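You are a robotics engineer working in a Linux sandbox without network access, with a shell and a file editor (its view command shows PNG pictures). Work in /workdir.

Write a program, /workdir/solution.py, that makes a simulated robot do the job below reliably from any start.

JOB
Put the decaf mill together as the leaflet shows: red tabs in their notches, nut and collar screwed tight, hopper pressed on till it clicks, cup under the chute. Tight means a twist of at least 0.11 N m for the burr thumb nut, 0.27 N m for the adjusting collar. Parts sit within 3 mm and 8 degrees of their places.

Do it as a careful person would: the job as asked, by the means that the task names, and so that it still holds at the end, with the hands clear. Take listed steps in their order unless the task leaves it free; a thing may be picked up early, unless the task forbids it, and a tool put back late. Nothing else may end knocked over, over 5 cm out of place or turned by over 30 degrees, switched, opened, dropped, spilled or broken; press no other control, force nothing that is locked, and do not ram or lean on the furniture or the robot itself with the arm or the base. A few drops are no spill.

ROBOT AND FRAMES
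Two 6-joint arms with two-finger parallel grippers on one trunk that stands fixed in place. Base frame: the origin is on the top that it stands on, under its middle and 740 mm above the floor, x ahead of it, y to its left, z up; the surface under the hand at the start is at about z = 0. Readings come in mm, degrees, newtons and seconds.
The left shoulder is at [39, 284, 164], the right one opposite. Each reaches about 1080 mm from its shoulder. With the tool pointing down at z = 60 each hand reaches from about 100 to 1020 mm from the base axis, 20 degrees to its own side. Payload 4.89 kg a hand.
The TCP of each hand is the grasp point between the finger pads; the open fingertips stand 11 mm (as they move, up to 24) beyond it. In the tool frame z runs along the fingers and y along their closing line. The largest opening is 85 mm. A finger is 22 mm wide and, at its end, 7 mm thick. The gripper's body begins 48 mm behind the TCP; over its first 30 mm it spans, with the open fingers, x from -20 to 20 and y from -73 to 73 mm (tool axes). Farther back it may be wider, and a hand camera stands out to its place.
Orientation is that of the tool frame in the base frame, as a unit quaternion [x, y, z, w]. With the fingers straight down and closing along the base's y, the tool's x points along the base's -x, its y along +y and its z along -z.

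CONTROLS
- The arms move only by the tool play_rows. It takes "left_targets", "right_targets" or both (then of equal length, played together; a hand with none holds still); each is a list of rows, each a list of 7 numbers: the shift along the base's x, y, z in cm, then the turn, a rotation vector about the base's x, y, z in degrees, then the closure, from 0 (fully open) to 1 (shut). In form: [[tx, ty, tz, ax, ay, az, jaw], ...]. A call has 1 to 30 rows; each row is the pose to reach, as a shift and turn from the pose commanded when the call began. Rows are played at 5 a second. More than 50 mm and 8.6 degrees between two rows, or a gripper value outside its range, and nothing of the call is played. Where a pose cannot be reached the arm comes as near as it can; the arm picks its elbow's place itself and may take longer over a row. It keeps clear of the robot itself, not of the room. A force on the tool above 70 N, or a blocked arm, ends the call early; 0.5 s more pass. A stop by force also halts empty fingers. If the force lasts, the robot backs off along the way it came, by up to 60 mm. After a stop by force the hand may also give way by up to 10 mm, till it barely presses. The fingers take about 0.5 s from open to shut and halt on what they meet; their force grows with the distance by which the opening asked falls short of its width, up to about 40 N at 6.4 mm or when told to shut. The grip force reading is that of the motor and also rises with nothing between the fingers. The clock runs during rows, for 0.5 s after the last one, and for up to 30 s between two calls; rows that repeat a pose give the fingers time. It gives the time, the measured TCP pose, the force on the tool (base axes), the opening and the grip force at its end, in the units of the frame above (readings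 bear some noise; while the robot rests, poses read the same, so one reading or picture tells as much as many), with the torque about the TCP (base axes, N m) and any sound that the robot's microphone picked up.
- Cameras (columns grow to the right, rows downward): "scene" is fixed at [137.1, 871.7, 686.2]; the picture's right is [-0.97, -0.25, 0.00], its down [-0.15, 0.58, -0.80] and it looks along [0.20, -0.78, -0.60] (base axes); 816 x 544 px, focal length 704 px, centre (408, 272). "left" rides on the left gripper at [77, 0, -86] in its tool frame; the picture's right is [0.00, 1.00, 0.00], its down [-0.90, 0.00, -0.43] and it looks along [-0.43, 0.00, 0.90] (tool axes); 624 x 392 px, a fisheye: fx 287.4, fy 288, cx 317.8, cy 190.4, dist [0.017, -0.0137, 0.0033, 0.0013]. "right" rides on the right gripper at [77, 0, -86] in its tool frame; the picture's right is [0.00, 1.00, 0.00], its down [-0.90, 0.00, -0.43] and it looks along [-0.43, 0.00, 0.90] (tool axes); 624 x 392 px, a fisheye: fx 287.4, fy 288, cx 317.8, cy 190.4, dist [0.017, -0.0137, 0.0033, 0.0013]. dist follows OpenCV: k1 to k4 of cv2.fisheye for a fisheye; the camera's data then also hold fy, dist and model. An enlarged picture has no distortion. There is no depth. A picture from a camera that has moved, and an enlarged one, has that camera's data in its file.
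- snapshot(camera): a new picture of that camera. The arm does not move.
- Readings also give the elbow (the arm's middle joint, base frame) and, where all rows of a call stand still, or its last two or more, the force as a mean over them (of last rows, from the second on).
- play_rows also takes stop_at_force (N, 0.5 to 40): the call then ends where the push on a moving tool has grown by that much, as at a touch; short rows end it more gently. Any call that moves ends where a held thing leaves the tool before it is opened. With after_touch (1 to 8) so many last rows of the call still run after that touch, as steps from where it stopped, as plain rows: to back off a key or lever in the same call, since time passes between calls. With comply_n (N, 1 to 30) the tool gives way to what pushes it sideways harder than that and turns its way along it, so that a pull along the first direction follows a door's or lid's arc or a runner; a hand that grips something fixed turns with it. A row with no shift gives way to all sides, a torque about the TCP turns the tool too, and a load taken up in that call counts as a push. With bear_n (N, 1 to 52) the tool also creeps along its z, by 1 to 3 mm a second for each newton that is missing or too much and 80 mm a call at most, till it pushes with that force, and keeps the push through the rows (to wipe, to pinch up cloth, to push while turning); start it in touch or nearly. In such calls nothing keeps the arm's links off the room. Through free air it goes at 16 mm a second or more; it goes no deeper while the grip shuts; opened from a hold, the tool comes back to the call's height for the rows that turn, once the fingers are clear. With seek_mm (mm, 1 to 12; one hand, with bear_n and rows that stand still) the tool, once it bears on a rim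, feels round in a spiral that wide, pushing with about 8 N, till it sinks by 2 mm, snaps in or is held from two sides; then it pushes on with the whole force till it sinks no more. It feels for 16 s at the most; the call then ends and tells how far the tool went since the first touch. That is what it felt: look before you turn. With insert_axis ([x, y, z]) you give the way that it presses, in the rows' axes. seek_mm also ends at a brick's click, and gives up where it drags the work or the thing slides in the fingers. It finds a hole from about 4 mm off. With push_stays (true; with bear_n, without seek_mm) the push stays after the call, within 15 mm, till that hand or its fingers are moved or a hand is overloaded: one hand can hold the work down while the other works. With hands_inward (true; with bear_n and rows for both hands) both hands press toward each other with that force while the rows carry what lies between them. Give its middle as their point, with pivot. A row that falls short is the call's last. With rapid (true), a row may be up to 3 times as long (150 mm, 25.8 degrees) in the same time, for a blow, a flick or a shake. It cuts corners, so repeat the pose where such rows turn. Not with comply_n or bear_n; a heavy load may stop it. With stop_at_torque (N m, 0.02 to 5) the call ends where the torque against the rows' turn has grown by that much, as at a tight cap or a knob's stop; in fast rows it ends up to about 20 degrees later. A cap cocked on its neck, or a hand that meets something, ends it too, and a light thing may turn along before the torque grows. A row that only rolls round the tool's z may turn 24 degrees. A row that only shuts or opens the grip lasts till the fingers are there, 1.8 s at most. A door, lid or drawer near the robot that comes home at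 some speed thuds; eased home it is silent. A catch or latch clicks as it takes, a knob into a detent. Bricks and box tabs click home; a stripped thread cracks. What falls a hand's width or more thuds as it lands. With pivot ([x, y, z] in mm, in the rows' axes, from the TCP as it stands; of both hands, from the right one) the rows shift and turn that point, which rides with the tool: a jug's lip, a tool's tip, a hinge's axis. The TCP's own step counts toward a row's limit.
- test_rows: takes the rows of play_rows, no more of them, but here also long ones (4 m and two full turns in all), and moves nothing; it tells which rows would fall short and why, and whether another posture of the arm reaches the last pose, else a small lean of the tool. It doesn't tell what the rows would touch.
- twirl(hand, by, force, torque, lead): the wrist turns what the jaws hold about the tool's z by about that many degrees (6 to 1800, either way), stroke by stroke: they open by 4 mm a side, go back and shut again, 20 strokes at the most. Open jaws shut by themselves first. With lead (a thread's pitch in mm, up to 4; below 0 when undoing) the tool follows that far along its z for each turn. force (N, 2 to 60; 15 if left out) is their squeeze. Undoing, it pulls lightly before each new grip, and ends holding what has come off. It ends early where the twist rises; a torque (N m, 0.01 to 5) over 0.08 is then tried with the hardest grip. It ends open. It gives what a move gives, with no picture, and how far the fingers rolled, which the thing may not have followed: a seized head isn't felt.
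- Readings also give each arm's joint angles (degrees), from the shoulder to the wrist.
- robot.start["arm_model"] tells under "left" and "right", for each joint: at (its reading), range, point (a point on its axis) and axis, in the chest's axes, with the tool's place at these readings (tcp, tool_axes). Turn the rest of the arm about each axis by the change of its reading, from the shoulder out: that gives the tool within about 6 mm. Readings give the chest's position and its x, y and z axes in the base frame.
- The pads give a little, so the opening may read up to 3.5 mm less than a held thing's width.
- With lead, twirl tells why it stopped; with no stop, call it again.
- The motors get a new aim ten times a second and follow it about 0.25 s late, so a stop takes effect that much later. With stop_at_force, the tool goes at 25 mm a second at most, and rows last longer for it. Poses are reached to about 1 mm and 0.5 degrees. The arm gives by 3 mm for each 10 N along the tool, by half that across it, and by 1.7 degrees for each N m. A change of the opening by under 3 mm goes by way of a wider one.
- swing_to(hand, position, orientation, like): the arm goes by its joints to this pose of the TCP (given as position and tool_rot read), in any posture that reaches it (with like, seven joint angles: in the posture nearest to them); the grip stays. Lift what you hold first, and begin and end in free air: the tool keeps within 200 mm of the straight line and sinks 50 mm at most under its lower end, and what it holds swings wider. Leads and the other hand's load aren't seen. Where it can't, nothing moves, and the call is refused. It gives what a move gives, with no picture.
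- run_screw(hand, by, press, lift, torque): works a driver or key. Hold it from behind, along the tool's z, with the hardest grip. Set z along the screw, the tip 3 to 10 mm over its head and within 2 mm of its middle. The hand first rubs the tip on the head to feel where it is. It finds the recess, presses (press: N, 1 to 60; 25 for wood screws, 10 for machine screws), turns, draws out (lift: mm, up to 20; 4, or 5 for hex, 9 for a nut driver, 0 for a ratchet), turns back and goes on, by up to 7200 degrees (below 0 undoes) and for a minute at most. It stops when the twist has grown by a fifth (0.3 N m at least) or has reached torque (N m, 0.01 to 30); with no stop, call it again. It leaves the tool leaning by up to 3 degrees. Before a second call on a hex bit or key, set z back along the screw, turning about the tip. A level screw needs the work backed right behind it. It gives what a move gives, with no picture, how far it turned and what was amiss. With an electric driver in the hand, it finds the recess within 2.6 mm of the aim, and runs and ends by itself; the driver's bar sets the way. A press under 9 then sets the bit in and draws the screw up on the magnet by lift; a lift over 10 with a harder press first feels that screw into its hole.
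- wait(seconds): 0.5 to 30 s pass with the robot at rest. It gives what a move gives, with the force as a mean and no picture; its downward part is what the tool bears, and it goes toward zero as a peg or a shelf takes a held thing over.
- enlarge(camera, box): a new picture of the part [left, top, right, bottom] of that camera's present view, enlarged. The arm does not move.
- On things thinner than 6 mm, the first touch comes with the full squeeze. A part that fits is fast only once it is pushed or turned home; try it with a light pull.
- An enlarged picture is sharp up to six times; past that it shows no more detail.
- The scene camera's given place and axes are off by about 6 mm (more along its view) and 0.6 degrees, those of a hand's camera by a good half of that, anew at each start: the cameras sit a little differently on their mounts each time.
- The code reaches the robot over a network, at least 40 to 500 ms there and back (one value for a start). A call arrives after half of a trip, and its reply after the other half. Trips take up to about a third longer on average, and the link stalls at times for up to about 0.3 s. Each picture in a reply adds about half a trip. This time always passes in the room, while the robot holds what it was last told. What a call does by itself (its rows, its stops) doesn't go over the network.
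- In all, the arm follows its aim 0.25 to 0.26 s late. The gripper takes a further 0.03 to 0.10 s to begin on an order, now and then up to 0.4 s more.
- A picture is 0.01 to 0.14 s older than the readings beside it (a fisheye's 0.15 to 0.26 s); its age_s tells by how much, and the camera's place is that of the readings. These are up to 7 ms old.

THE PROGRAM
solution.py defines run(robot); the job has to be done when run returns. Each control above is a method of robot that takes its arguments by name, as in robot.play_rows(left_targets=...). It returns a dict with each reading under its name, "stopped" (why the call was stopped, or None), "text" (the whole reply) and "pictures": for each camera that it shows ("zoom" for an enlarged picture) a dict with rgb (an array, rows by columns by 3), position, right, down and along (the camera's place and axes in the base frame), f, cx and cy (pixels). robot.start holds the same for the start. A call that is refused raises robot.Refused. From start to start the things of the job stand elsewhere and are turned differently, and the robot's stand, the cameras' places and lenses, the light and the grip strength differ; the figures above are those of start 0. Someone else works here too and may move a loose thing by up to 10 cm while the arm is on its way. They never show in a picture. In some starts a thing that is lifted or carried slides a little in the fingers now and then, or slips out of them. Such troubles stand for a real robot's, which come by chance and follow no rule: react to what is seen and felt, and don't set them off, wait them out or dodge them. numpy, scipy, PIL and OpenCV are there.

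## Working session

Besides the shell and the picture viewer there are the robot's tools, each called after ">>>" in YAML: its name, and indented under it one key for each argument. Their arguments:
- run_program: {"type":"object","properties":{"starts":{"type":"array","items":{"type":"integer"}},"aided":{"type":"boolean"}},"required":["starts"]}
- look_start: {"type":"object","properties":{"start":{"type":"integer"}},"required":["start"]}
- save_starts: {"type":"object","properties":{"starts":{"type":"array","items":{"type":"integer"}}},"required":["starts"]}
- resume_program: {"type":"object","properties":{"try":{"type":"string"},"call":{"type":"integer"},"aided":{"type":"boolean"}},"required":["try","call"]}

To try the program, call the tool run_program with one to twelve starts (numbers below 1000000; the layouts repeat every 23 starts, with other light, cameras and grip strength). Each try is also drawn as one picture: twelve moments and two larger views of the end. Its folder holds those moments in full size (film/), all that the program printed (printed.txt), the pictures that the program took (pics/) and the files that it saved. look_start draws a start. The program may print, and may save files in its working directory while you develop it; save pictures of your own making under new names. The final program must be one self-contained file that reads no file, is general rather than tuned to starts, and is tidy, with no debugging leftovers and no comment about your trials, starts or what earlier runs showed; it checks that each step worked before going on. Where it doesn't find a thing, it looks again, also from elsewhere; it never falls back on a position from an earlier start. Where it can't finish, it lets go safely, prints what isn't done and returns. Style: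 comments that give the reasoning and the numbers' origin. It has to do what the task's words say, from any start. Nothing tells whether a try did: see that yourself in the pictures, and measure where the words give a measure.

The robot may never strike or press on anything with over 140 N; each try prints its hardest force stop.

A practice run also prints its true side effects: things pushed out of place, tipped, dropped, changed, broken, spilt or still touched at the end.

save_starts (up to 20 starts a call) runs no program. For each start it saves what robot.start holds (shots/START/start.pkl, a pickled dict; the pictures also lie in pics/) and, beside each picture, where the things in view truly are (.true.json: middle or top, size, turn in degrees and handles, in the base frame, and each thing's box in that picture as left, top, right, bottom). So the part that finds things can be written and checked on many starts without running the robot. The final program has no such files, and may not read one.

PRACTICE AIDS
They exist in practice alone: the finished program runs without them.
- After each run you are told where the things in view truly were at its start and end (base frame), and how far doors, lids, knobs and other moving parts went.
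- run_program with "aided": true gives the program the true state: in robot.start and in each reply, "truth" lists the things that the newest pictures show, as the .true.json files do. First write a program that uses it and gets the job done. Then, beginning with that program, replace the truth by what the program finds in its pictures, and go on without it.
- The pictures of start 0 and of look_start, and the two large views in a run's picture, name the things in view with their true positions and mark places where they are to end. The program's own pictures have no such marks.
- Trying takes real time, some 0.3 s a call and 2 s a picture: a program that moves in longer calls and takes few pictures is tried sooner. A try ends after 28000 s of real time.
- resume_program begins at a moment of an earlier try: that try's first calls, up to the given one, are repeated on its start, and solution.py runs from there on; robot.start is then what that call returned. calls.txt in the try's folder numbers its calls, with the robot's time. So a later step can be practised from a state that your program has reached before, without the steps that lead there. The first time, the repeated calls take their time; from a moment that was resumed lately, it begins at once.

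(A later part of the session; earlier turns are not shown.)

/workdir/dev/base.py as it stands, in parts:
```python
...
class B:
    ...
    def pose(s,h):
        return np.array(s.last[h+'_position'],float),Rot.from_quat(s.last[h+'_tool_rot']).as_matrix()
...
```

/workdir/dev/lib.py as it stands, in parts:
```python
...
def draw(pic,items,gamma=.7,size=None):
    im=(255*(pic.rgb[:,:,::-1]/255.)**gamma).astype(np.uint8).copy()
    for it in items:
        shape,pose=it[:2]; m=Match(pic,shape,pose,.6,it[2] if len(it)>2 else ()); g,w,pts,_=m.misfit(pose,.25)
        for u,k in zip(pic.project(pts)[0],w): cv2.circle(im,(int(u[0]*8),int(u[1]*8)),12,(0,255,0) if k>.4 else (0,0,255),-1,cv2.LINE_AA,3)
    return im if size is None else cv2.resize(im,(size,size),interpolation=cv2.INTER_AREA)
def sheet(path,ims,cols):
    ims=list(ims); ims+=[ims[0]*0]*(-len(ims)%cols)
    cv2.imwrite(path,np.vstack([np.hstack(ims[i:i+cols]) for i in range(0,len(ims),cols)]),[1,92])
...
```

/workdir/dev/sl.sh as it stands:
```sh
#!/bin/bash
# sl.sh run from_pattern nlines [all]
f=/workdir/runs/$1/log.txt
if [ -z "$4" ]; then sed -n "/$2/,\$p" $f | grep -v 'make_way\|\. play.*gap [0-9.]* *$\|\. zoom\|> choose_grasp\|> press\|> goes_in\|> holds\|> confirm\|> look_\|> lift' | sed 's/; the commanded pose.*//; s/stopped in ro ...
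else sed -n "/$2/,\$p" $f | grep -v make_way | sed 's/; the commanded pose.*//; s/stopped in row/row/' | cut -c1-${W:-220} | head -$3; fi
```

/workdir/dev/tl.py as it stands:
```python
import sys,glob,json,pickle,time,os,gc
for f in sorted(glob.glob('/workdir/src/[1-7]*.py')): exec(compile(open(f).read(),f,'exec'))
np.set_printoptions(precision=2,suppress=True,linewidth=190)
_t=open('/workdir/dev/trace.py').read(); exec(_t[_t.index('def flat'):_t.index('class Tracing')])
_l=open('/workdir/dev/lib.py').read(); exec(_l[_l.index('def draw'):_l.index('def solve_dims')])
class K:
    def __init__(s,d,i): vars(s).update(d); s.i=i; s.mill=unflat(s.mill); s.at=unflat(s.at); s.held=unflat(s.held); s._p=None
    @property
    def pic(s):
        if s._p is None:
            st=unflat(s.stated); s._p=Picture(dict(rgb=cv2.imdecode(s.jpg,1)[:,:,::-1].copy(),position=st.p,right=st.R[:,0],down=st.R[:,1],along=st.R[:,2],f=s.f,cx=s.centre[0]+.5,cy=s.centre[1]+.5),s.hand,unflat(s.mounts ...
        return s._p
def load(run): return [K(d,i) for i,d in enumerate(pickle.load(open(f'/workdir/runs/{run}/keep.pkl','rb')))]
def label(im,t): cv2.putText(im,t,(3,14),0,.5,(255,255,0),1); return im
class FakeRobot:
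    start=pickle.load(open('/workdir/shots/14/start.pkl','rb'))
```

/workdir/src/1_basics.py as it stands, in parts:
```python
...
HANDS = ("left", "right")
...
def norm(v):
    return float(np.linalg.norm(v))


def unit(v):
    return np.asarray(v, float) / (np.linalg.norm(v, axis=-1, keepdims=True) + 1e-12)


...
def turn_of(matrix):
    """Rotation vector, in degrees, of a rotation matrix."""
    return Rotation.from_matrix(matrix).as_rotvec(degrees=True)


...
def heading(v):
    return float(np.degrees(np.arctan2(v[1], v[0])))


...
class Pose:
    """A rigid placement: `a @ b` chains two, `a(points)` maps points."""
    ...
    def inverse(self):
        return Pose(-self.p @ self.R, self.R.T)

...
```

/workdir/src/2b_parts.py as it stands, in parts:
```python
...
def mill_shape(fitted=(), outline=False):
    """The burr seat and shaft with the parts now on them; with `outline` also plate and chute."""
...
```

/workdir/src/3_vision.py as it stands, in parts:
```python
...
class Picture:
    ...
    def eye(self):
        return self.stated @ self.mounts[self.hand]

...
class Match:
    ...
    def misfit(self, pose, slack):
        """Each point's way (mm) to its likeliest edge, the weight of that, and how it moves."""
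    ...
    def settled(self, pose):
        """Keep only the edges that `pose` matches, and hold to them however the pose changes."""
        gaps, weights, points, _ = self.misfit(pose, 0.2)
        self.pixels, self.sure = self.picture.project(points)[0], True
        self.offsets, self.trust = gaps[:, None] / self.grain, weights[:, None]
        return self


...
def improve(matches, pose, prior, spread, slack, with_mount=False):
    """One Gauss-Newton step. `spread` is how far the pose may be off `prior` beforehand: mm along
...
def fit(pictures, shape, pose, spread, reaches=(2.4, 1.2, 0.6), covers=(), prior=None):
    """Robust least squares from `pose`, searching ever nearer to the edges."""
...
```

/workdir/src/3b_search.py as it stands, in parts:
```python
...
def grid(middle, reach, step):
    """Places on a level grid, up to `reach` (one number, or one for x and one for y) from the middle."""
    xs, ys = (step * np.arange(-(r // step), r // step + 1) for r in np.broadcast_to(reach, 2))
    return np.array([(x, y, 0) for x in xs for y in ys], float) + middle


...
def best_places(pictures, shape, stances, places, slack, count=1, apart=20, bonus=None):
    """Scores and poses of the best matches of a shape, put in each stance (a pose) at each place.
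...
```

View /workdir/view/a.jpg

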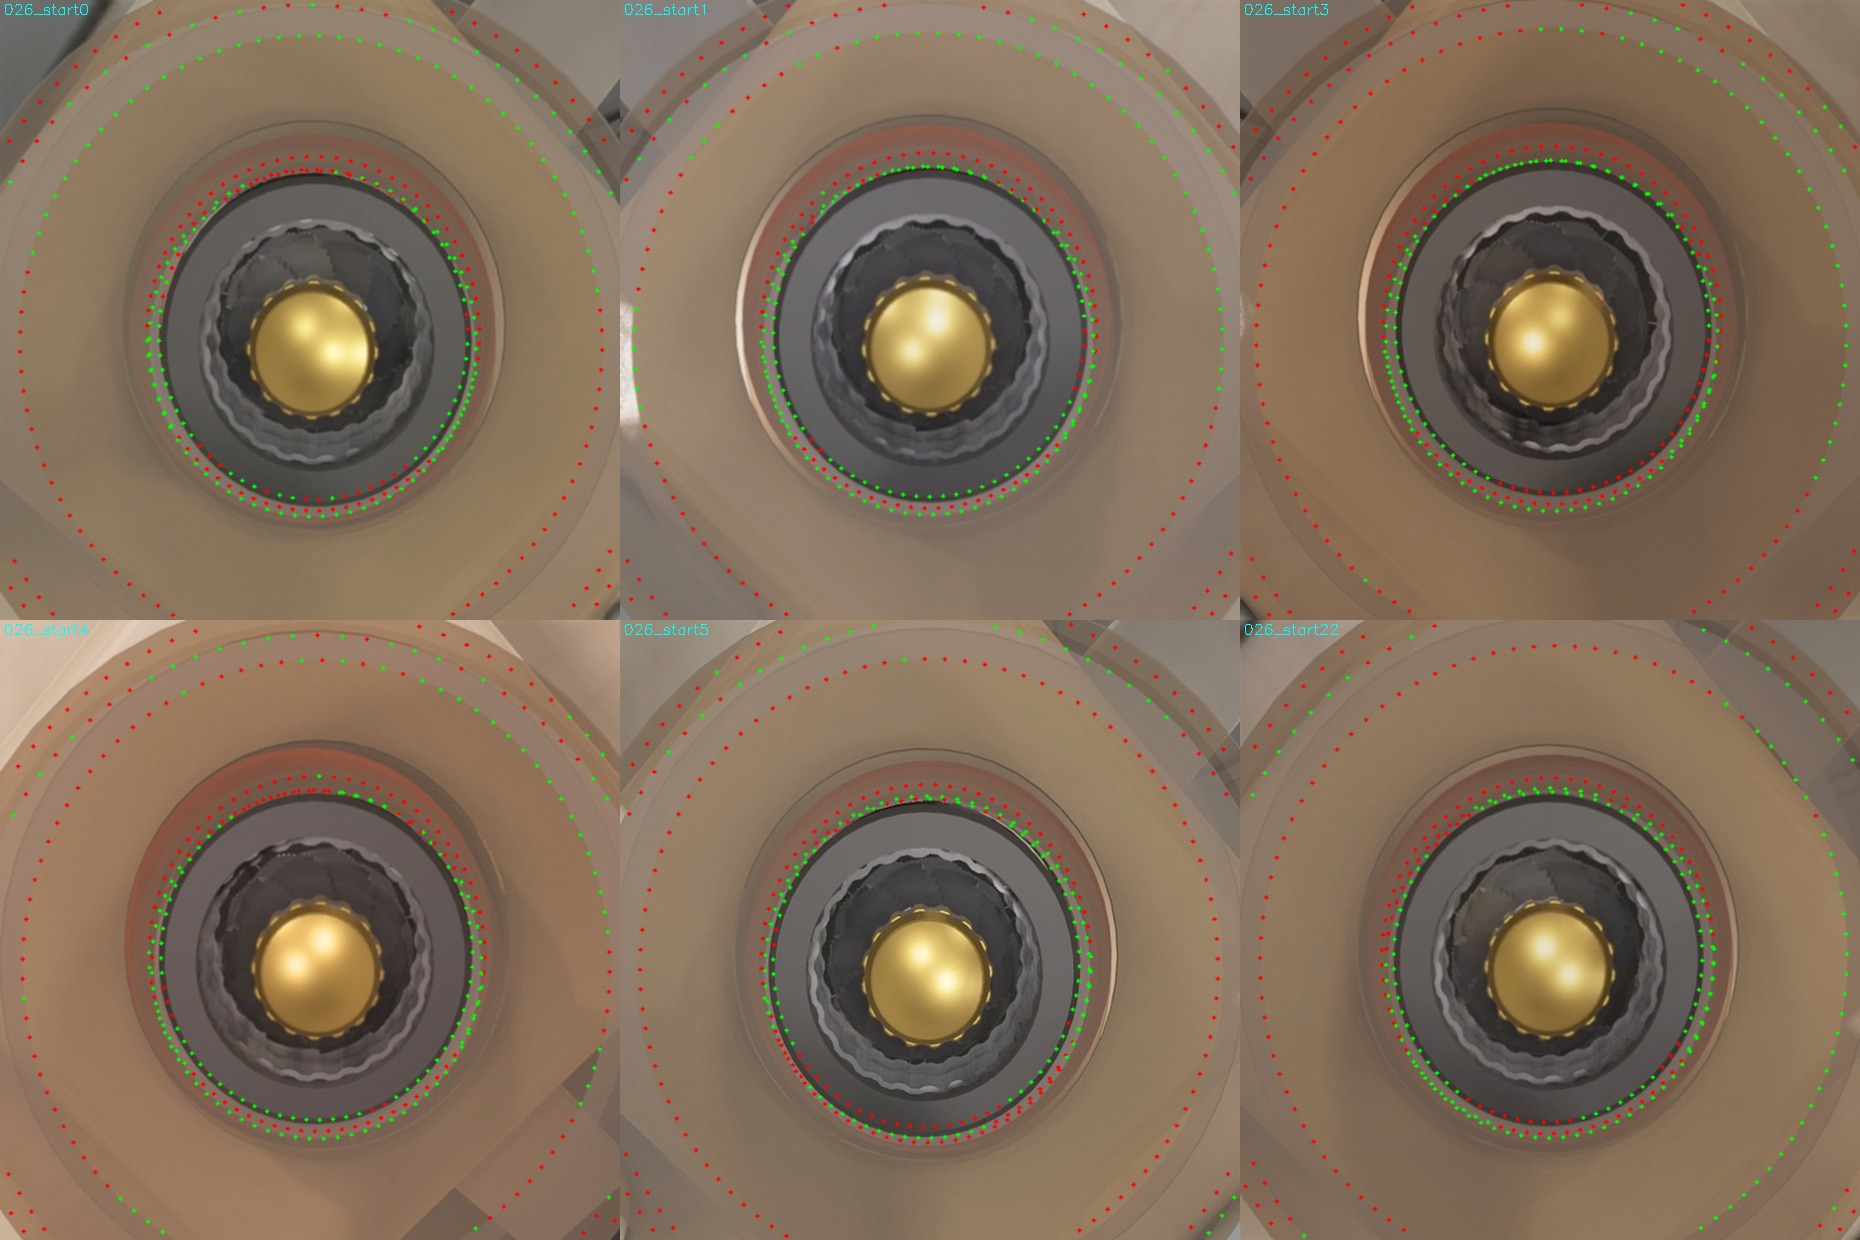

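```bash
cd /workdir && grep -h "held .*hopper foot" runs/026_*/log.txt | cut -c1-200; echo; W=200 dev/sl.sh 026_start11 '===== nut' 60
```

```text
 253  702.3   = held [ 0.3  0.  62.8] axis [   0.5   -0.  -100. ] | hopper foot [ 472.  -249.1    7.6] tilt 13.5 err [ 0.4 -0.1  1.7] truetilt 14 age 0 misjudged [-0.3 -0.   0.4] [3.6s]
 260  712.0     = held [ 0.5  0.5 63.3] axis [   0.     0.3 -100. ] | hopper foot [356.8   1.4 194.3] tilt 0.6 err [-0.2  0.7  1.3] truetilt 1 age 0 sup 0.38 0.34 0.26 0.24 [0.5s]
 275  760.8   = held [-0.5 -0.  63.4] axis [  -0.    0. -100.] | hopper foot [ 436.4 -325.9    8. ] tilt 0.2 err [ 0.4 -0.1  0. ] truetilt 0 age 0 misjudged [ 0.3  0.  -0.5] [3.5s]
 283  773.1     = held [-0.9  1.  63.3] axis [   0.9   -2.1 -100. ] | hopper foot [301.7 -51.1 194.5] tilt 1.7 err [0.2 1.  0.5] truetilt 0 age 0 sup 0.33 0.33 0.27 0.32 [0.4s]
 254  672.8   = held [ 0.1 -0.  63.4] axis [   0.2   -0.  -100. ] | hopper foot [179.1   2.1  -0. ] tilt 0.5 err [ 0.4 -0.7 -0. ] truetilt 0 age 0 misjudged [-0.4 -0.   0.6] [4.0s]
 261  684.2     = held [-0.2  0.7 63.3] axis [   1.1   -0.8 -100. ] | hopper foot [381.6  47.2 197.6] tilt 0.9 err [ 0.1 -0.1 -0.4] truetilt 1 age 0 sup 0.34 0.31 0.28 0.16 [0.4s]
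 288  813.5   = held [-0.1 -0.  63.8] axis [  -0.1    0.  -100. ] | hopper foot [ 387.  -276.3    8. ] tilt 0.3 err [-0.8  0.8  0. ] truetilt 0 age 0 misjudged [ 0.5  0.  -0.8] [4.1s]
 296  826.1     = held [-1.3  0.7 63.6] axis [   0.6   -0.9 -100. ] | hopper foot [342.3 -27.9 195. ] tilt 0.6 err [ 1.2  0.8 -1. ] truetilt 0 age 0 sup 0.35 0.36 0.24 0.20 [0.5s]
 263  710.6   = held [ 0.2  0.  63.4] axis [   0.4    0.  -100. ] | hopper foot [ 427.7 -288.3    8. ] tilt 0.0 err [ 0.7 -0.3 -0. ] truetilt 0 age 0 misjudged [ 1.2 -0.  -1.8] [4.1s]
 271  722.9     = held [-1.2 -0.9 63.4] axis [   0.7    0.5 -100. ] | hopper foot [497.  -16.2 196.3] tilt 0.4 err [ 2.8  0.9 -0.7] truetilt 0 age 0 sup 0.31 0.34 0.24 0.27 [0.3s]
 275  758.5   = held [-0.4 -0.  63.3] axis [   0.6    0.  -100. ] | hopper foot [ 456.8 -295.     8. ] tilt 0.1 err [ 0.8 -0.   0. ] truetilt 0 age 0 misjudged [ 0.7 -0.  -1. ] [2.8s]
 283  770.5     = held [-1.3 -0.4 62.6] axis [   0.5    0.4 -100. ] | hopper foot [374.8   8.7 197. ] tilt 0.2 err [1.8 1.9 1. ] truetilt 0 age 0 sup 0.39 0.38 0.30 0.24 [0.4s]
 258  787.4   = held [-0.2 -0.  63.3] axis [   0.    0. -100.] | hopper foot [ 383.3 -251.4    5.5] tilt 10.3 err [ 1.7 -0.3  1. ] truetilt 10 age 0 misjudged [-0.1 -0.   0.2] [3.9s]
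 265  799.4     = held [-2.9  0.3 65.9] axis [  9.3  -0.1 -99.6] | hopper foot [276.   12.2 192.3] tilt 5.4 err [-0.4 -0.3  1.1] truetilt 3 age 0 sup 0.23 0.31 0.28 0.30 [0.4s]
 296  867.0   = held [-0.   0.  62.9] axis [  -0.5   -0.  -100. ] | hopper foot [274.3   8.1 158. ] tilt 3.7 err [-0.6  0.2  1.9] truetilt 0 age 0 misjudged [ 0.2  0.  -0.3] [4.3s]
 323  926.5   = held [-0.2 -0.  63.2] axis [   0.6    0.  -100. ] | hopper foot [273.4  10.5 157.7] tilt 0.3 err [-0.4  0.6  1.7] truetilt 0 age 0 misjudged [-0.8 -0.   1.2] [4.6s]
 347  985.0   = held [-0.4 -0.  63.2] axis [   0.5    0.  -100. ] | hopper foot [274.1  10.9 157.8] tilt 0.2 err [ 0.1 -0.   1.8] truetilt 0 age 0 misjudged [-1.  -0.   1.5] [4.1s]

 100  215.6 ===== nut100
 100  215.6 > take nut
 100  215.6     = right local [ 0.   0.  27.5] lean 0 merit -2.0 [1.1s]
 100  215.6   > examine right nut
 105  227.9     = nut foot [324.3 302.5  13.6] tilt 177.5 err [ 1.3 -0.1 -0.7] tt 180 sup 0.54 0.38 0.53 0.37 [3.3s]
 105  227.9     = right local [  4.5   7.8 -13.3] lean 154 merit 12.3 [1.3s]
 109  240.6     = nut foot [324.2 302.4  13.9] tilt 176.6 err [ 1.3 -0.2 -0.4] tt 180 sup 0.63 0.53 [0.4s]
 116  247.2   = held [-1.9 -0.  17. ] axis [42.9  0.  90.3] | nut foot [324.1 302.4  13.9] tilt 176.8 err [ 0.3 -0.2 -0.4] tt 179 misjudged [-1.4  0.   2.1] [7.3s]
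 118  251.0 > set_down
 121  264.1   . play_ r 12 {'stop_at_force': 3} p [242.1 305.1  23.8] F [0.1 0.4 0.2] gap 17.4 STOP row 10 (right hand): the force on the tool changed by as much as was asked
 121  264.1   > let_go
 124  268.3 ===== nut124
 124  268.3 > take nut
 124  268.3     = right local [ 17.5 -10.   10.9] lean 75 merit 2.3 [0.1s]
 124  268.3   > examine right nut
 130  279.6     = nut foot [235.6 308.    7.8] tilt 89.6 err [ 1.3 -1.3 -1.1] tt 89 sup 0.39 0.46 0.49 0.40 0.35 0.35 [3.2s]
 130  279.6     = right local [ 15.9 -12.3  11. ] lean 75 merit 7.3 [0.1s]
 134  288.6     = nut foot [235.6 308.2   7.8] tilt 89.5 err [ 1.3 -1.2 -1.1] tt 89 sup 0.69 0.53 [0.3s]
 141  295.3   = held [ 5.1  0.  21.8] axis [-96.4   0.  -26.6] | nut foot [235.7 308.3   7.8] tilt 89.5 err [ 1.4 -1.  -1.1] tt 89 misjudged [ 0.3 -0.  -0.5] [4.8s]
 143  299.2 > set_down
 143  299.2   !! Trouble there is no free spot to put it down
 143  299.2 > recover
 144  301.3   . wait r 0 {'seconds': 1.0} p [226.9 313.9 140.8] F [-0.4 -0.2 -0.4] gap 17.5  
 145  302.5   > set_down
 145  302.5     !! Trouble there is no free spot to put it down
 146  304.6   . wait r 0 {'seconds': 1.0} p [226.7 314.  153. ] F [ 0.3 -0.3  0.5] gap 17.5  
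 147  305.6   > set_down
 147  305.6     !! Trouble there is no free spot to put it down
 148  307.6   . wait r 0 {'seconds': 1.0} p [226.4 313.9 166. ] F [-0.5  0.5  0.2] gap 17.5  
 148  307.6   > let_go
 149  308.7     . play_ r 1  p [226.4 313.9 166. ] F [ 0.   0.  -0.7] gap 26.6  heard: thud
 149  308.7 ===== nut149
 149  308.7 > seek nut True False
 149  308.7   > survey nut True
 164  334.1     = mill [361.6 -42.7   0. ] head -178.1 err [-0.3 -0.9] dyaw -0.1 boards 2 chances [array([148.6, -55.2,   9.4])]
                        ring foot [354. 186.   8.] tilt 0.0 err [-2.  -1.  -0.2] tt 0 dyaw -74.0
                        lid foot [ 276.  -372.    -0.5] tilt 0.0 err [ 0.  -6.  -7.2] tt 11
                        collar foot [155.8 162.7   7.4] tilt 15.0 err [-1.  -2.   6.9] tt 0
                        seal foot [166.  -64.   -0.8] tilt 0.0 err [ 0.  -1.  -1.2] tt 0
                        cup foot [230.   68.    6.4] tilt 0.0 err [-2.  -1.  -2.1] tt 0
                        hopper foot [ 462. -172.    8.] tilt 0.0 err [1. 0. 0.] tt 0
                        nut foot [148.6 -55.2   9.4] tilt 90.0 err [  32.  -440.     2.4] tt 0 [70.0s]
 164  334.1   > examine right nut
 168  372.0     !! Trouble the burr thumb nut is not where it was
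 168  372.0   > find_on_mill nut
 173  382.7     = none sup 0.29 0.20 0.20 0.15 0.35 0.20 [4.9s]
 173  382.7   > survey nut True
 185  395.8     = mill [361.9 -42.4   0. ] head -178.3 err [-0.1 -0.5] dyaw -0.3 boards 2 chances [array([147.2, -64.9,   9.4])]
                        ring foot [354. 186.   8.] tilt 0.0 err [-2.  -1.  -0.2] tt 0 dyaw -74.0
                        lid foot [ 276.  -368.     7.5] tilt 0.0 err [ 0.  -2.   0.8] tt 11
                        seal foot [166.  -64.   -0.8] tilt 0.0 err [ 0.  -1.  -1.2] tt 0
                        cup foot [230.   70.    6.4] tilt 0.0 err [-2.   1.  -2.1] tt 0
                        collar foot [156. 168.   0.] tilt 0.0 err [ 1.   2.  -0.2] tt 0
                        hopper foot [ 460. -172.    8.] tilt 0.0 err [-1.  0.  0.] tt 0
                        nut foot [147.2 -64.9   9.4] tilt 90.0 err [  30.  -454.     2.4] tt 0 [51.6s]
 185  395.8   > examine right nut
 189  433.8     !! Trouble the burr thumb nut is not where it was
 189  433.8   > find_on_mill nut
 193  443.1     = none sup 0.26 0.26 0.27 0.17 0.15 0.32 [3.7s]
 193  443.1   > survey nut True
```

```bash
cd /workdir && grep -n "Trouble\|=====\|MOVED\|out of reach" runs/026_start7/log.txt | cut -c1-330 | head -50; cat runs/026_start7/printed.txt
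```

```text
1:   0    0.0 ===== sweeper0
142:  72  165.3 ===== cone72
155:  76  176.2     !! Trouble no hand can get at it
156:  76  176.2   !! Trouble no hand can get at it
161:  78  181.2 ===== cone78
216: 102  257.2     !! Trouble the cone burr is not where it was
217: 102  257.2   !! Trouble the cone burr is not where it was
224: 106  263.2 ===== cone106
260: 123  316.1     !! Trouble the cone burr is not where it was
269: 128  332.5     !! Trouble the cone burr is not where it was
296: 141  371.9   !! MOVED cone [142.0, 222.0, 9.0] -> [97.0, 305.0, 9.0] since 140
300: 142  371.9     !! Trouble the cone burr is not where it was
301: 142  371.9   !! Trouble the cone burr is not where it was
308: 146  378.1 ===== cone146
363: 172  461.4   . play_ r 4 {'stop_at_force': 6} p [111.2 298.   91.4] F [ 1.3 -0.1  0.3] gap 40.2  right hand out of reach, approached as far as the arm can: row 3 (row 3: the arm would meet the robot's body; short by 11.0 mm and 0.0 degrees)
364: 172  461.4   !! Trouble the right hand was held up on its way (out of reach)
371: 176  466.8 ===== cone176
431: 205  553.8   . play_ l 5 {'stop_at_force': 5} p [ 80.4 289.   41.1] F [0.  0.3 0.2] gap 40.1  left hand out of reach, approached as far as the arm can: row 2 (row 2: the arm would meet the robot's body; short by 6.0 mm and 0.0 degrees)
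432: 206  554.7   . play_ l 4  p [ 80.4 289.   41.1] F [ 0.8 -0.9  0.2] gap 40.1  left hand out of reach, approached as far as the arm can: row 1 (row 1: the arm would meet the robot's body; short by 4.0 mm and 0.0 degrees)
433: 206  554.7   !! Trouble the left hand was held up on its way (out of reach)
440: 210  560.6 ===== cone210
489: 231  624.8     !! Trouble no hand can get at it
490: 231  624.8   !! Trouble no hand can get at it
grounds sweeper: in place
cone burr: no hand can get at it
cone burr: the cone burr is not where it was
cone burr: the cone burr is not where it was
cone burr: the right hand was held up on its way (out of reach)
cone burr: the left hand was held up on its way (out of reach)
cone burr: no hand can get at it
Not done: cone burr, burr thumb nut, ring burr, adjusting collar, hopper seal, small hopper, small hopper lid, grounds cup
```

```bash
cd /workdir && W=200 dev/sl.sh 026_start7 '===== cone146' 60; grep -n "^17[0-2]\b\|^20[4-6]\b" runs/026_start7/calls.txt | cut -c1-300; ls dev
```

```text
 146  378.1 ===== cone146
 146  378.1 > seek cone False False
 146  378.1   > survey cone False
 160  395.1     = mill [374.4  11.    0. ] head -179.5 err [0.4 0.8] dyaw 0.5 boards 2 chances [array([ 91.9, 304.6,   3.6]), array([262.2,  49.6,   7.3]), array([286.2,  -3.6,   7.3]), array([256.2, 
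                        lid foot [ 298.  -298.     7.5] tilt 0.0 err [ 2.   1.  -1.2] tt 0
                        seal foot [ 199.  -278.7    6.4] tilt 15.0 err [2.  2.  1.8] tt 10
                        ring foot [349.7 141.3   5.4] tilt 15.0 err [ 0.  -0.  -3.4] tt 0 dyaw 78.1
                        hopper foot [ 454. -240.    8.] tilt 0.0 err [ 4. -1.  0.] tt 0
                        collar foot [240. 374.   8.] tilt 0.0 err [-3.  -4.   7.8] tt 0
                        cup foot [507.8 -23.8   5.5] tilt 15.0 err [5. 8. 4.] tt 0
                        nut foot [136.5 291.3   4.6] tilt 30.0 err [-6.   0.   3.9] tt 0
                        cone foot [ 91.9 304.6   3.6] tilt 15.0 err [-7.   1.   3.3] tt 0 [29.2s]
 160  395.1   > examine left cone
 164  432.8     = cone foot [ 96.2 304.7   0. ] tilt 0.0 err [-0.8 -0.3  0. ] tt 0 sup 0.34 0.34 0.54 0.49 0.47 0.54 [2.9s]
 164  432.8 > take cone
 164  432.8     = right local [-0.2  0.1 28.2] lean 14 merit -9.0 [3.9s]
 164  432.8   > examine right cone
 169  451.1     = cone foot [ 95.7 303.2   1.1] tilt 5.6 err [-1.6 -1.   1. ] tt 0 sup 0.34 0.37 0.36 0.33 [2.9s]
 169  451.1     = right local [ 4.9 -2.8 28.7] lean 28 merit -6.8 [2.8s]
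 172  461.4   . play_ r 4 {'stop_at_force': 6} p [111.2 298.   91.4] F [ 1.3 -0.1  0.3] gap 40.2  right hand out of reach, approached as far as the arm can: row 3 (row 3: the arm would meet the robot'
 172  461.4   !! Trouble the right hand was held up on its way (out of reach)
 172  461.4 > recover
 173  463.1   . wait r 0 {'seconds': 1.0} p [111.2 298.   91.5] F [ 0.  -0.2 -0.3] gap 40.2  
 173  463.1   > let_go
 176  466.8 ===== cone176
 176  466.8 > seek cone False False
 176  466.8   > survey cone False
 190  488.1     = mill [374.9  11.3   0. ] head -179.5 err [0.9 1. ] dyaw 0.5 boards 2 chances [array([ 91.9, 304.6,   3.6]), array([262.9,  53.4,   7.3]), array([286.2,  -3.6,   7.3]), array([256.2, 
                        lid foot [ 296.9 -301.3    8.8] tilt 15.0 err [ 2.   1.  -0.4] tt 0
                        seal foot [ 199.  -278.7    6.4] tilt 15.0 err [2.  2.  1.8] tt 10
                        ring foot [347.7 141.3   5.4] tilt 15.0 err [-2.  -0.  -3.4] tt 0 dyaw 78.1
                        hopper foot [ 454. -240.    8.] tilt 0.0 err [ 4. -1.  0.] tt 0
                        collar foot [240. 380.   0.] tilt 0.0 err [-3.   2.  -0.2] tt 0
                        cup foot [505.8 -23.8   5.5] tilt 15.0 err [3. 8. 4.] tt 0
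                        nut foot [140.5 291.6   4.6] tilt 30.0 err [-4.   0.   3.9] tt 0
                        cone foot [ 91.9 304.6   3.6] tilt 15.0 err [-7.   1.   3.3] tt 0 [24.6s]
 190  488.1   > examine left cone
 194  519.6     = cone foot [ 96.4 304.6   0. ] tilt 0.0 err [-0.6 -0.4 -0. ] tt 0 sup 0.32 0.33 0.62 0.61 0.56 0.53 [2.4s]
 194  519.6 > take cone
 194  519.6     = left local [ 5.6 -9.6 27.6] lean 42 merit -10.7 [3.9s]
 194  519.6   > examine left cone
 198  530.9     = cone foot [ 96.4 304.3   0. ] tilt 0.0 err [-0.6 -0.7  0. ] tt 0 sup 0.56 0.53 0.55 0.52 [2.3s]
 198  530.9     = left local [-7.9 -7.9 27.6] lean 42 merit -4.7 [2.0s]
 203  550.6     = cone foot [ 96.5 305.    0. ] tilt 0.0 err [-0.5 -0.   0. ] tt 0 sup 0.70 0.55 [0.3s]
 205  553.8   . play_ l 5 {'stop_at_force': 5} p [ 80.4 289.   41.1] F [0.  0.3 0.2] gap 40.1  left hand out of reach, approached as far as the arm can: row 2 (row 2: the arm would meet the robot's bo
 206  554.7   . play_ l 4  p [ 80.4 289.   41.1] F [ 0.8 -0.9  0.2] gap 40.1  left hand out of reach, approached as far as the arm can: row 1 (row 1: the arm would meet the robot's body; short by 4.0 
 206  554.7   !! Trouble the left hand was held up on its way (out of reach)
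 206  554.7 > recover
 207  556.4   . wait l 0 {'seconds': 1.0} p [ 80.3 289.   41.1] F [ 1.  -0.6  0.6] gap 40.1  
 207  556.4   > let_go
 210  560.6 ===== cone210
 210  560.6 > seek cone True False
 210  560.6   > survey cone True
 223  575.0     = mill [374.7  11.2   0. ] head -179.5 err [0.7 0.9] dyaw 0.5 boards 2 chances [array([353.3, 119. ,  23.1]), array([308. ,  62.5,  14.1]), array([260.5,  46. ,  14.1]), array([262.5, 
                        lid foot [ 298.  -298.     7.5] tilt 0.0 err [ 2.   1.  -1.2] tt 0
                        seal foot [ 199.  -278.7    6.4] tilt 15.0 err [2.  2.  1.8] tt 10
                        ring foot [346. 144.   8.] tilt 0.0 err [ 0.   0.  -0.2] tt 0 dyaw 79.0
                        hopper foot [ 454. -240.    8.] tilt 0.0 err [ 4. -1.  0.] tt 0
                        cone foot [353.3 119.   23.1] tilt 90.0 err [ 257.  -195.    14.1] tt 0
                        collar foot [240. 378.   0.] tilt 0.0 err [-3.   0.  -0.2] tt 0
170:170 457.6 s play_rows
171:171 458.9 s play_rows
172:172 461.4 s play_rows
204:204 552.6 s play_rows
205:205 553.8 s play_rows
206:206 554.7 s play_rows
base.py
build.sh
c1.py
c2.py
c3.py
cov.py
d0.py
d1.py
d2.py
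d3.py
d4.py
d5.py
d6.py
d7.py
e0.py
e1.py
e2.py
e3.py
e4.py
e5.py
e6.py
e7.py
e8.py
g1.py
g2.py
h1.py
h2.py
harness.py
ho.py
j1.py
k1.py
layouts0.pkl
layouts1.pkl
lib.py
m1.py
m14.pkl
m2.py
m3.py
mem.py
mounts020.pkl
ortho.py
p1.py
p2.py
p3.py
p4.py
prof.py
r1.py
r2.py
r3.py
s1.py
sheet.py
sl.sh
sub.py
t1.py
t2.py
t3.py
t4.py
t5.py
tile.py
tl.py
trace.py
```

```bash
cd /workdir && for s in 0 1 2 3 4 5 6 7 8 11 22; do echo "== $s"; grep -A12 "> examine" runs/026_start$s/log.txt | grep "= .* foot.* sup \|Trouble" | grep -v held | awk '!/\[0\.[0-9]s\]/' | sed 's/truetilt/tt/; s/ age [0-9]*//; s/foot \[[^]]*\]//' | cut -c14-150 | awk '{$1=$1};1' | uniq | head -30; done | python3 -c "
import sys,re
for l in sys.stdin:
    l=l.rstrip()
    m=re.match(r'= (\w+) tilt ([\d.]+) err \[([^\]]*)\] tt (\d+).* sup ([\d. ]+)',l)
    if m:
        e=[float(x) for x in m[3].split()]; s=[float(x) for x in m[5].split()][-4:]
        bad=max(map(abs,e))>2.5 or abs(float(m[2])-int(m[4]))>4
        print(('\n  BAD ' if bad else '')+m[1],max(s),(e,m[2],m[4]) if bad else '',end=' | ')
    else: print('\n'+l,end=' ')
"
```

```text
== 0 sweeper 0.82  | sweeper 0.74  | cone 0.62  | nut 0.59  | ring 0.64  | collar 0.68  | seal 0.58  | hopper 0.25  | lid 0.61  | lid 0.72  | lid 0.74  | lid 0.69  | lid 0.69  | lid 0.73  | 
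== 1 sweeper 0.77  | sweeper 0.79  | cone 0.63  | 
  BAD nut 0.48 ([-0.2, 1.8, 1.9], '5.2', '0') | nut 0.53  | nut 0.54  | ring 0.67  | collar 0.65  | seal 0.61  | hopper 0.3  | lid 0.72  | lid 0.74  | lid 0.64  | lid 0.68  | lid 0.7  | lid 0.75  | 
== 2 sweeper 0.51  | sweeper 0.67  | 
  BAD cone 0.38 ([122.9, -65.4, 4.9], '77.9', '0') | 
!! Trouble no hand can get at it 
  BAD cone 0.39 ([123.3, -65.7, 5.1], '77.2', '0') | 
!! Trouble no hand can get at it 
  BAD cone 0.38 ([122.9, -65.3, 4.3], '77.8', '0') | 
!! Trouble no hand can get at it 
  BAD cone 0.37 ([123.7, -65.8, 6.0], '77.1', '0') | 
!! Trouble no hand can get at it 
  BAD cone 0.37 ([117.6, -71.0, 6.0], '63.5', '0') | 
  BAD cone 0.35 ([117.5, -70.7, 5.8], '64.4', '0') | 
  BAD cone 0.37 ([124.2, -65.8, 5.5], '78.0', '0') | 
!! Trouble no hand can get at it 
== 3 sweeper 0.83  | sweeper 0.81  | cone 0.63  | nut 0.51  | ring 0.6  | collar 0.7  | seal 0.72  | hopper 0.3  | hopper 0.3  | hopper 0.26  | lid 0.63  | lid 0.73  | lid 0.75  | lid 0.72  | cup 0.64  | cup 0.64  | cup 0.7  | cup 0.63  | cup 0.76  | cup 0.7  | 
== 4 sweeper 0.75  | sweeper 0.76  | cone 0.6  | nut 0.5  | ring 0.58  | collar 0.67  | seal 0.77  | hopper 0.34  | lid 0.64  | lid 0.68  | lid 0.74  | lid 0.73  | lid 0.71  | lid 0.67  | 
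== 5 sweeper 0.69  | sweeper 0.76  | 
!! Trouble the cone burr is not where it was cone 0.61  | cone 0.63  | nut 0.56  | ring 0.64  | collar 0.68  | seal 0.73  | hopper 0.34  | lid 0.58  | cup 0.67  | cup 0.68  | cup 0.64  | cup 0.62  | cup 0.68  | cup 0.68  | 
== 6 
!! Trouble the grounds sweeper is not where it was sweeper 0.54  | sweeper 0.77  | cone 0.43  | 
!! Trouble the burr thumb nut is not where it was 
  BAD nut 0.4 ([95.1, -307.3, 4.6], '119.8', '0') | 
!! Trouble no hand can get at it 
!! Trouble the burr thumb nut is not where it was 
  BAD nut 0.41 ([97.2, -305.5, 8.1], '119.6', '0') | 
  BAD nut 0.39 ([85.8, -308.7, 11.2], '136.3', '0') | 
!! Trouble no hand can get at it 
!! Trouble the burr thumb nut is not where it was 
  BAD nut 0.58 ([55.3, -244.5, 3.9], '120.6', '0') | 
!! Trouble no hand can get at it 
!! Trouble the burr thumb nut is not where it was 
  BAD nut 0.41 ([96.2, -307.0, 7.1], '119.8', '0') | 
!! Trouble no hand can get at it 
!! Trouble the burr thumb nut is not where it was 
  BAD nut 0.47 ([90.2, -304.6, 3.0], '56.9', '0') | 
!! Trouble no hand can get at it 
!! Trouble the burr thumb nut is not where it was 
  BAD nut 0.41 ([0.1, 1.4, -2.6], '103.1', '0') | 
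  BAD nut 0.41 ([1.6, 2.3, -3.4], '89.5', '0') | 
== 7 sweeper 0.77  | sweeper 0.78  | 
  BAD cone 0.36 ([116.2, -173.1, 4.8], '61.9', '0') | 
!! Trouble no hand can get at it 
  BAD cone 0.36 ([116.2, -172.0, 5.1], '62.1', '0') | 
  BAD cone 0.36 ([116.0, -173.1, 5.7], '63.1', '0') | 
!! Trouble the cone burr is not where it was cone 0.56  | cone 0.5  | cone 0.54  | 
  BAD cone 0.37 ([-1.6, -1.0, 1.0], '5.6', '0') | cone 0.62  | cone 0.56  | 
  BAD cone 0.38 ([250.0, -200.5, 2.6], '64.4', '0') | 
  BAD cone 0.48 ([245.5, -196.7, 5.3], '80.5', '0') | 
!! Trouble no hand can get at it 
== 8 sweeper 0.72  | sweeper 0.79  | cone 0.67  | nut 0.57  | ring 0.62  | collar 0.76  | seal 0.63  | hopper 0.29  | hopper 0.27  | hopper 0.23  | hopper 0.25  | lid 0.71  | lid 0.67  | lid 0.66  | lid 0.63  | lid 0.71  | cup 0.67  | cup 0.67  | 
  BAD cup 0.58 ([1.4, 0.7, -0.5], '0.0', '180') | 
  BAD cup 0.54 ([1.6, 0.7, -0.5], '0.0', '180') | 
  BAD cup 0.54 ([1.0, 0.2, -0.5], '0.0', '180') | 
  BAD cup 0.46 ([0.7, 0.5, -0.5], '0.0', '180') | 
  BAD cup 0.5 ([0.0, 0.4, -0.5], '0.0', '180') | 
== 11 sweeper 0.72  | sweeper 0.65  | cone 0.53  | nut 0.54  | nut 0.49  | 
!! Trouble the burr thumb nut is not where it was 
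  BAD nut 0.36 ([75.3, -464.3, 0.6], '91.5', '0') | 
!! Trouble no hand can get at it 
!! Trouble the burr thumb nut is not where it was 
== 22 sweeper 0.7  | sweeper 0.49  | cone 0.63  | nut 0.48  | ring 0.63  | collar 0.68  | seal 0.73  | hopper 0.31  | lid 0.69  | lid 0.66  | lid 0.75  | lid 0.72  | lid 0.72  | lid 0.73  | 
```

```bash
cd /workdir && grep -h "= mount" runs/026_*/log.txt runs/024_*/log.txt | cut -c1-190
```

```text
  23   42.0       = mount [ 0.   3.3 -5.6] [-0.6  1.8  0.1]/10 mill [358.5   2.6   0. ] head 177.8 err [0.5 0.9] dyaw -0.2 sup 0.57 0.57 0.74 0.41 0.39 0.69 [5.0s]
  34   67.7       = mount [ 1.7 -1.3 -3.7] [-3.9 -1.9  3. ]/10 mill [359.4   2.4   0. ] head 177.9 err [1.5 0.7] dyaw -0.1 sup 0.57 0.73 0.73 0.73 0.38 0.64 [5.9s]
  24   41.2       = mount [-1.   0.  -1.2] [ 4.9 -0.1 -0.2]/10 mill [302.4 -52.4   0. ] head 176.9 err [-0.5 -0.6] dyaw -0.1 sup 0.51 0.64 0.43 0.40 0.37 0.59 [4.9s]
  35   65.4       = mount [ 2.  -3.7 -1. ] [-1.8 -3.4  2.7]/10 mill [303.1 -51.5   0. ] head 177.1 err [0.2 0.2] dyaw 0.1 sup 0.58 0.59 0.72 0.41 0.41 0.64 [5.6s]
  23   40.9       = mount [ 0.3  4.2 -3.5] [12.9 -0.  -0.5]/10 mill [362.6 -42.2   0. ] head -178.1 err [ 0.7 -0.4] dyaw -0.1 sup 0.54 0.69 0.69 0.41 0.41 0.57 [5.6s]
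  34   65.6       = mount [ 1.5 -1.6 -3.9] [-0.8 -1.7 -1.1]/10 mill [362.9 -43.5   0. ] head -178.3 err [ 0.9 -1.5] dyaw -0.3 sup 0.56 0.57 0.72 0.72 0.36 0.60 [5.9s]
  23   40.8       = mount [ 3.4  2.4 -2.4] [ 8.1 -3.6  3.9]/10 mill [378.2 -39.7   0. ] head 177.4 err [-0.7 -0.2] dyaw -0.6 sup 0.55 0.71 0.71 0.42 0.40 0.51 [5.5s]
  35   67.4       = mount [ 1.8 -0.4  2.2] [-0.9 -2.8  3. ]/10 mill [378.2 -38.1   0. ] head 177.7 err [-0.8  1.3] dyaw -0.3 sup 0.74 0.74 0.74 0.38 0.39 0.63 [6.2s]
  22   36.8       = mount [-0.1  2.   9.6] [ 1.4 -2.5 -0.4]/10 mill [379.9  47.7  -0. ] head -179.5 err [0.9 0.4] dyaw -0.5 sup 0.41 0.39 0.46 0.38 0.26 0.63 [4.9s]
  33   60.4       = mount [-3.2  1.1  6.6] [ 1.9  1.  -3.4]/10 mill [380.7  46.9   0. ] head -179.4 err [ 1.7 -0.4] dyaw -0.4 sup 0.71 0.42 0.40 0.38 0.32 0.63 [5.8s]
  23   46.8       = mount [ 1.3 -1.5 -8.3] [-0.1 -1.4 -0.6]/10 mill [342.4 -28.3   0. ] head -177.7 err [0.4 0.4] dyaw 0.3 sup 0.56 0.55 0.71 0.71 0.43 0.67 [5.7s]
  34   74.1       = mount [ 5.6  1.6 -3.2] [ 0.  -2.7  2. ]/10 mill [343.4 -28.    0. ] head -177.7 err [1.4 0.7] dyaw 0.3 sup 0.59 0.61 0.76 0.76 0.39 0.67 [5.8s]
  22   39.9       = mount [ 1.9 -1.5 -2.8] [ 0.2  0.7 -2.6]/10 mill [497.4 -14.   -0. ] head 7.0 err [0.2 0.2] dyaw 0.0 sup 0.60 0.69 0.69 0.69 0.41 0.61 [4.9s]
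  33   63.0       = mount [-3.2  5.6  6. ] [ 4.9  0.5 -0.5]/10 mill [497.9 -14.9   0. ] head 6.8 err [ 0.6 -0.9] dyaw -0.2 sup 0.75 0.41 0.39 0.40 0.36 0.61 [5.5s]
  23   40.9       = mount [-0.1  2.4 -1.2] [-1.4  1.1 -1.8]/10 mill [374.3  10.4   0. ] head -179.7 err [0.3 0.2] dyaw 0.3 sup 0.56 0.74 0.74 0.44 0.43 0.61 [5.5s]
  35   67.1       = mount [-2.4  2.8 -1.1] [ 1.5  0.7 -0.9]/10 mill [374.8   9.9   0. ] head -179.6 err [ 0.8 -0.3] dyaw 0.4 sup 0.59 0.75 0.75 0.40 0.42 0.61 [6.1s]
  23   37.2       = mount [-4.1  1.2 -2. ] [ 7.4  9.5 -9.3]/10 mill [240.3   2.9  -0. ] head 171.7 err [-0.3 -2.1] dyaw 1.7 sup 0.55 0.55 0.68 0.35 0.39 0.56 [4.8s]
  34   59.0       = mount [ 2.5 -0.3  6.6] [-5.8 -1.1  3.8]/10 mill [240.4   4.8  -0. ] head 170.1 err [-0.1  0.7] dyaw 0.1 sup 0.73 0.73 0.41 0.38 0.31 0.53 [5.4s]
  23   42.5       = mount [-0.4 -2.7  2.6] [ 0.  -0.1 -1.6]/10 mill [373.9   9.5  -0. ] head -179.5 err [-0.1 -0.8] dyaw 0.5 sup 0.68 0.68 0.39 0.39 0.38 0.66 [5.6s]
  36   72.1       = mount [ -3.9   3.2 -14.7] [ 0.7  6.7 -5.7]/10 mill [373.2   9.2   0. ] head -179.0 err [-0.8 -1.4] dyaw 1.0 sup 0.32 0.51 0.58 0.74 0.74 0.54 [6.4s]
  23   47.4       = mount [-1.1  1.   2.1] [-0.1 -2.6 -0.1]/10 mill [274.5  10.7   0. ] head 179.9 err [0.5 0.7] dyaw -0.1 sup 0.55 0.70 0.39 0.39 0.36 0.66 [5.7s]
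  34   75.3       = mount [-0.  -1.1 -1.1] [ 2.  -6.1  1.9]/10 mill [275.5  10.3   0. ] head 179.7 err [1.5 0.5] dyaw -0.3 sup 0.69 0.69 0.69 0.41 0.38 0.64 [5.9s]
  23   37.4     = mount [-2.   3.4 -5.4] [-0.4  7.3 -3.4]/10 mill [358.3   2.4   0. ] head 178.3 err [0.3 0.5] dyaw 0.3 sup 0.58 0.58 0.74 0.39 0.39 0.65 [2.9s]
  34   60.5     = mount [ 1.4  0.8 -4. ] [ 0.5 -0.5  1.4]/10 mill [359.6   2.8   0. ] head 178.1 err [1.6 0.9] dyaw 0.1 sup 0.57 0.73 0.73 0.73 0.38 0.63 [3.3s]
  23   36.7     = mount [ 1.2 -2.  -4.7] [ 3.9 -2.5 -1.3]/10 mill [374.  -19.8   0. ] head -176.8 err [0.  0.3] dyaw 0.2 sup 0.58 0.58 0.69 0.69 0.41 0.66 [2.9s]
  36   63.3     = mount [ 2.1  2.8 -4.2] [ 1.6 -2.6  3.8]/10 mill [374.1 -20.4   0. ] head -176.9 err [ 0.2 -0.3] dyaw 0.1 sup 0.56 0.70 0.70 0.70 0.39 0.67 [4.0s]
  23   39.2     = mount [ 1.9  1.8 -4.3] [-2.3 -4.   7.2]/10 mill [382.   -7.4   0. ] head 167.1 err [-1.2  0.2] dyaw -0.9 sup 0.58 0.59 0.73 0.73 0.39 0.62 [2.7s]
  36   66.3     = mount [ 2.2 -3.1 -2.7] [ 1.8 -1.3 -0. ]/10 mill [382.6  -7.9   0. ] head 167.3 err [-0.6 -0.4] dyaw -0.7 sup 0.57 0.70 0.69 0.41 0.41 0.64 [3.6s]
```

```bash
cd /workdir && cat > dev/c3.py <<'E'
exec(open('/workdir/dev/tl.py').read())
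def single(p,shape,mill,free):
    point=mill(148*Z)
    across, ray = grid((0, 0, 0), 12, 1.2) @ p.eye.R.T, unit(point - p.eye.p)
    fs=[fit([p], shape, best_places([p], shape, [mill], across + depth * ray, 1)[0][1],[5, 5, 5, 0.01, 0.01, free], (1.5, 1, 0.6)) for depth in range(-15, 16, 5)]
    return max(fs,key=lambda f:f.merit)
shape=mill_shape(); ims=[]
for run,hand in [('026_start7','right'),('026_start6','left'),('026_start11','left'),('026_start2','left'),('026_start0','left'),('024_start0','left')]:
    ks=[k for k in load(run) if k.why.endswith('calibrate') and k.hand==hand]
    for free in (0.01,3):
        mounts={h:Pose() for h in HANDS}
        for k in ks: k.pic.mounts=mounts
        mill=ks[0].mill; fits=[single(k.pic,shape,mill,free) for k in ks]
        if free>1:
            for k,f in zip(ks,fits): print('   ',round(f.support,2),k.pic.eye.inverse()(f.pose(148*Z))-k.pic.eye.inverse()(mill(148*Z)),'dist',round(norm(k.pic.eye.p-mill(148*Z))),'yaw',round(heading(f.pose.R[:,0])-heading(mill.R[:,0]),1),'ray',unit(k.pic.eye.p-mill(148*Z)))
        ms=[f.matches[0].settled(f.pose) for f in fits]; pose=mill
        for _ in range(4): pose=improve(ms,pose,mill,[10,10,.5,.01,.01,free],.2,True)
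        res=[np.sqrt(np.average(m.misfit(pose,.2)[0]**2,weights=m.misfit(pose,.2)[1])) for m in ms]
        f=fit([m.picture for m in ms],shape,pose,[2,2,1,.01,.01,3],(1,.6))
        print(run,hand,free,'mount',mounts[hand].p,turn_of(mounts[hand].R),'res',np.array(res),'sup',round(f.support,2),'z',round(f.pose.p[2],2))
    if len(ims)<10: ims+=[draw(k.pic,[(shape,f.pose)],size=380) for k in ks]
sheet('view/a.jpg',ims,5)
E
python3 dev/c3.py
```

```text
026_start7 right 0.01 mount [ -3.87   3.23 -14.64] [ 0.08  0.67 -0.57] res [0.24 0.26 0.27 0.28 0.24] sup 0.54 z 1.84
    0.82 [ 0.86 -3.66 13.41] dist 229 yaw -0.2 ray [-0.01 -0.01  1.  ]
    0.57 [ 1.56 -3.03 12.67] dist 172 yaw -0.1 ray [-0.32 -0.27  0.91]
    0.69 [ 0.87 -2.54 14.34] dist 199 yaw -0.0 ray [-0.22  0.37  0.9 ]
    0.52 [ 1.93 -2.31 11.89] dist 191 yaw 1.4 ray [-0.55 -0.46  0.7 ]
    0.74 [ 2.1  -1.75 13.5 ] dist 200 yaw -0.3 ray [ 0.32 -0.27  0.91]
026_start7 right 3 mount [ -3.92   3.3  -14.66] [ 0.09  0.7  -0.98] res [0.22 0.26 0.26 0.29 0.23] sup 0.54 z 1.85
026_start6 left 0.01 mount [-4.08  1.23 -1.96] [ 0.74  0.95 -0.93] res [0.27 0.33 0.2  0.37 0.26] sup 0.56 z -0.5
    0.83 [0.21 4.05 2.2 ] dist 229 yaw -0.3 ray [-0.    0.01  1.  ]
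    0.64 [1.45 2.5  3.03] dist 170 yaw -0.1 ray [-0.33  0.29  0.9 ]
    0.66 [-1.27  2.11  2.03] dist 200 yaw 0.5 ray [-0.33 -0.28  0.9 ]
    0.6 [1.6  2.83 4.05] dist 190 yaw 0.1 ray [-0.55  0.46  0.7 ]
    0.69 [2.59 0.76 2.12] dist 199 yaw 0.3 ray [0.33 0.27 0.9 ]
026_start6 left 3 mount [-4.14  1.16 -1.95] [ 0.73  0.98 -1.76] res [0.24 0.31 0.16 0.35 0.2 ] sup 0.58 z -0.53
026_start11 left 0.01 mount [ 0.25  3.4  -2.54] [ 1.15  0.01 -0.03] res [0.15 0.41 0.29 0.25 0.25] sup 0.58 z 0.04
    0.8 [-0.8  -0.55  2.84] dist 230 yaw 0.1 ray [-0.  0.  1.]
    0.65 [-0.83 -2.01  0.69] dist 171 yaw -0.2 ray [-0.34  0.28  0.9 ]
    0.63 [1.84 1.14 3.12] dist 200 yaw -0.1 ray [-0.22 -0.37  0.9 ]
    0.54 [-0.59 -0.61  0.45] dist 190 yaw -1.3 ray [-0.54  0.46  0.7 ]
    0.69 [-2.09  1.66  3.53] dist 201 yaw -0.0 ray [0.33 0.28 0.9 ]
026_start11 left 3 mount [ 0.22  3.41 -2.56] [ 1.15  0.02 -0.12] res [0.15 0.42 0.29 0.27 0.26] sup 0.58 z 0.05
026_start2 left 0.01 mount [ 3.33  2.35 -2.4 ] [ 0.81 -0.36  0.39] res [0.18 0.44 0.38 0.21 0.4 ] sup 0.51 z 1.52
    0.79 [-3.11  2.31  0.87] dist 231 yaw 0.8 ray [-0.    0.01  1.  ]
    0.61 [-3.5   1.38  2.31] dist 168 yaw 0.3 ray [-0.33  0.27  0.9 ]
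    0.64 [-3.55 -0.08  1.03] dist 199 yaw 0.7 ray [-0.23 -0.37  0.9 ]
    0.55 [-3.55  2.35  1.54] dist 190 yaw -0.6 ray [-0.54  0.46  0.71]
    0.72 [-0.33  2.8   1.75] dist 200 yaw 1.0 ray [0.33 0.27 0.91]
026_start2 left 3 mount [ 3.34  2.34 -2.39] [ 0.8  -0.36  0.46] res [0.18 0.44 0.38 0.23 0.4 ] sup 0.51 z 1.5
026_start0 left 0.01 mount [-0.    3.34 -5.56] [-0.05  0.18  0.02] res [0.08 0.12 0.14 0.15 0.12] sup 0.69 z 0.54
    0.82 [ 0.88 -4.85  4.56] dist 229 yaw 0.4 ray [-0.01  0.    1.  ]
    0.66 [ 1.06 -4.47  4.39] dist 171 yaw 0.1 ray [-0.33  0.28  0.9 ]
    0.65 [ 0.27 -1.73  6.47] dist 199 yaw 0.2 ray [-0.22 -0.37  0.9 ]
    0.56 [ 1.07 -4.13  4.72] dist 190 yaw 0.1 ray [-0.54  0.46  0.7 ]
    0.75 [-2.22 -4.51  4.45] dist 200 yaw 0.5 ray [0.33 0.28 0.9 ]
026_start0 left 3 mount [-0.01  3.32 -5.58] [-0.06  0.18 -0.07] res [0.08 0.12 0.14 0.15 0.12] sup 0.69 z 0.53
024_start0 left 0.01 mount [-1.97  3.36 -5.37] [-0.04  0.73 -0.34] res [0.13 0.15 0.18 0.19 0.17] sup 0.65 z 0.3
    0.8 [ 0.06 -4.83  4.85] dist 229 yaw 0.3 ray [-0.01  0.    1.  ]
    0.65 [ 1.04 -4.55  4.33] dist 172 yaw 0.2 ray [-0.33  0.28  0.9 ]
    0.65 [ 0.52 -1.97  6.06] dist 199 yaw 0.3 ray [-0.22 -0.38  0.9 ]
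    0.56 [ 0.74 -4.21  4.92] dist 190 yaw 0.2 ray [-0.54  0.46  0.71]
    0.74 [-2.25 -4.45  4.3 ] dist 200 yaw 0.6 ray [0.33 0.28 0.9 ]
024_start0 left 3 mount [-2.07  3.33 -5.38] [-0.05  0.77 -0.79] res [0.11 0.14 0.16 0.18 0.16] sup 0.66 z 0.28
```

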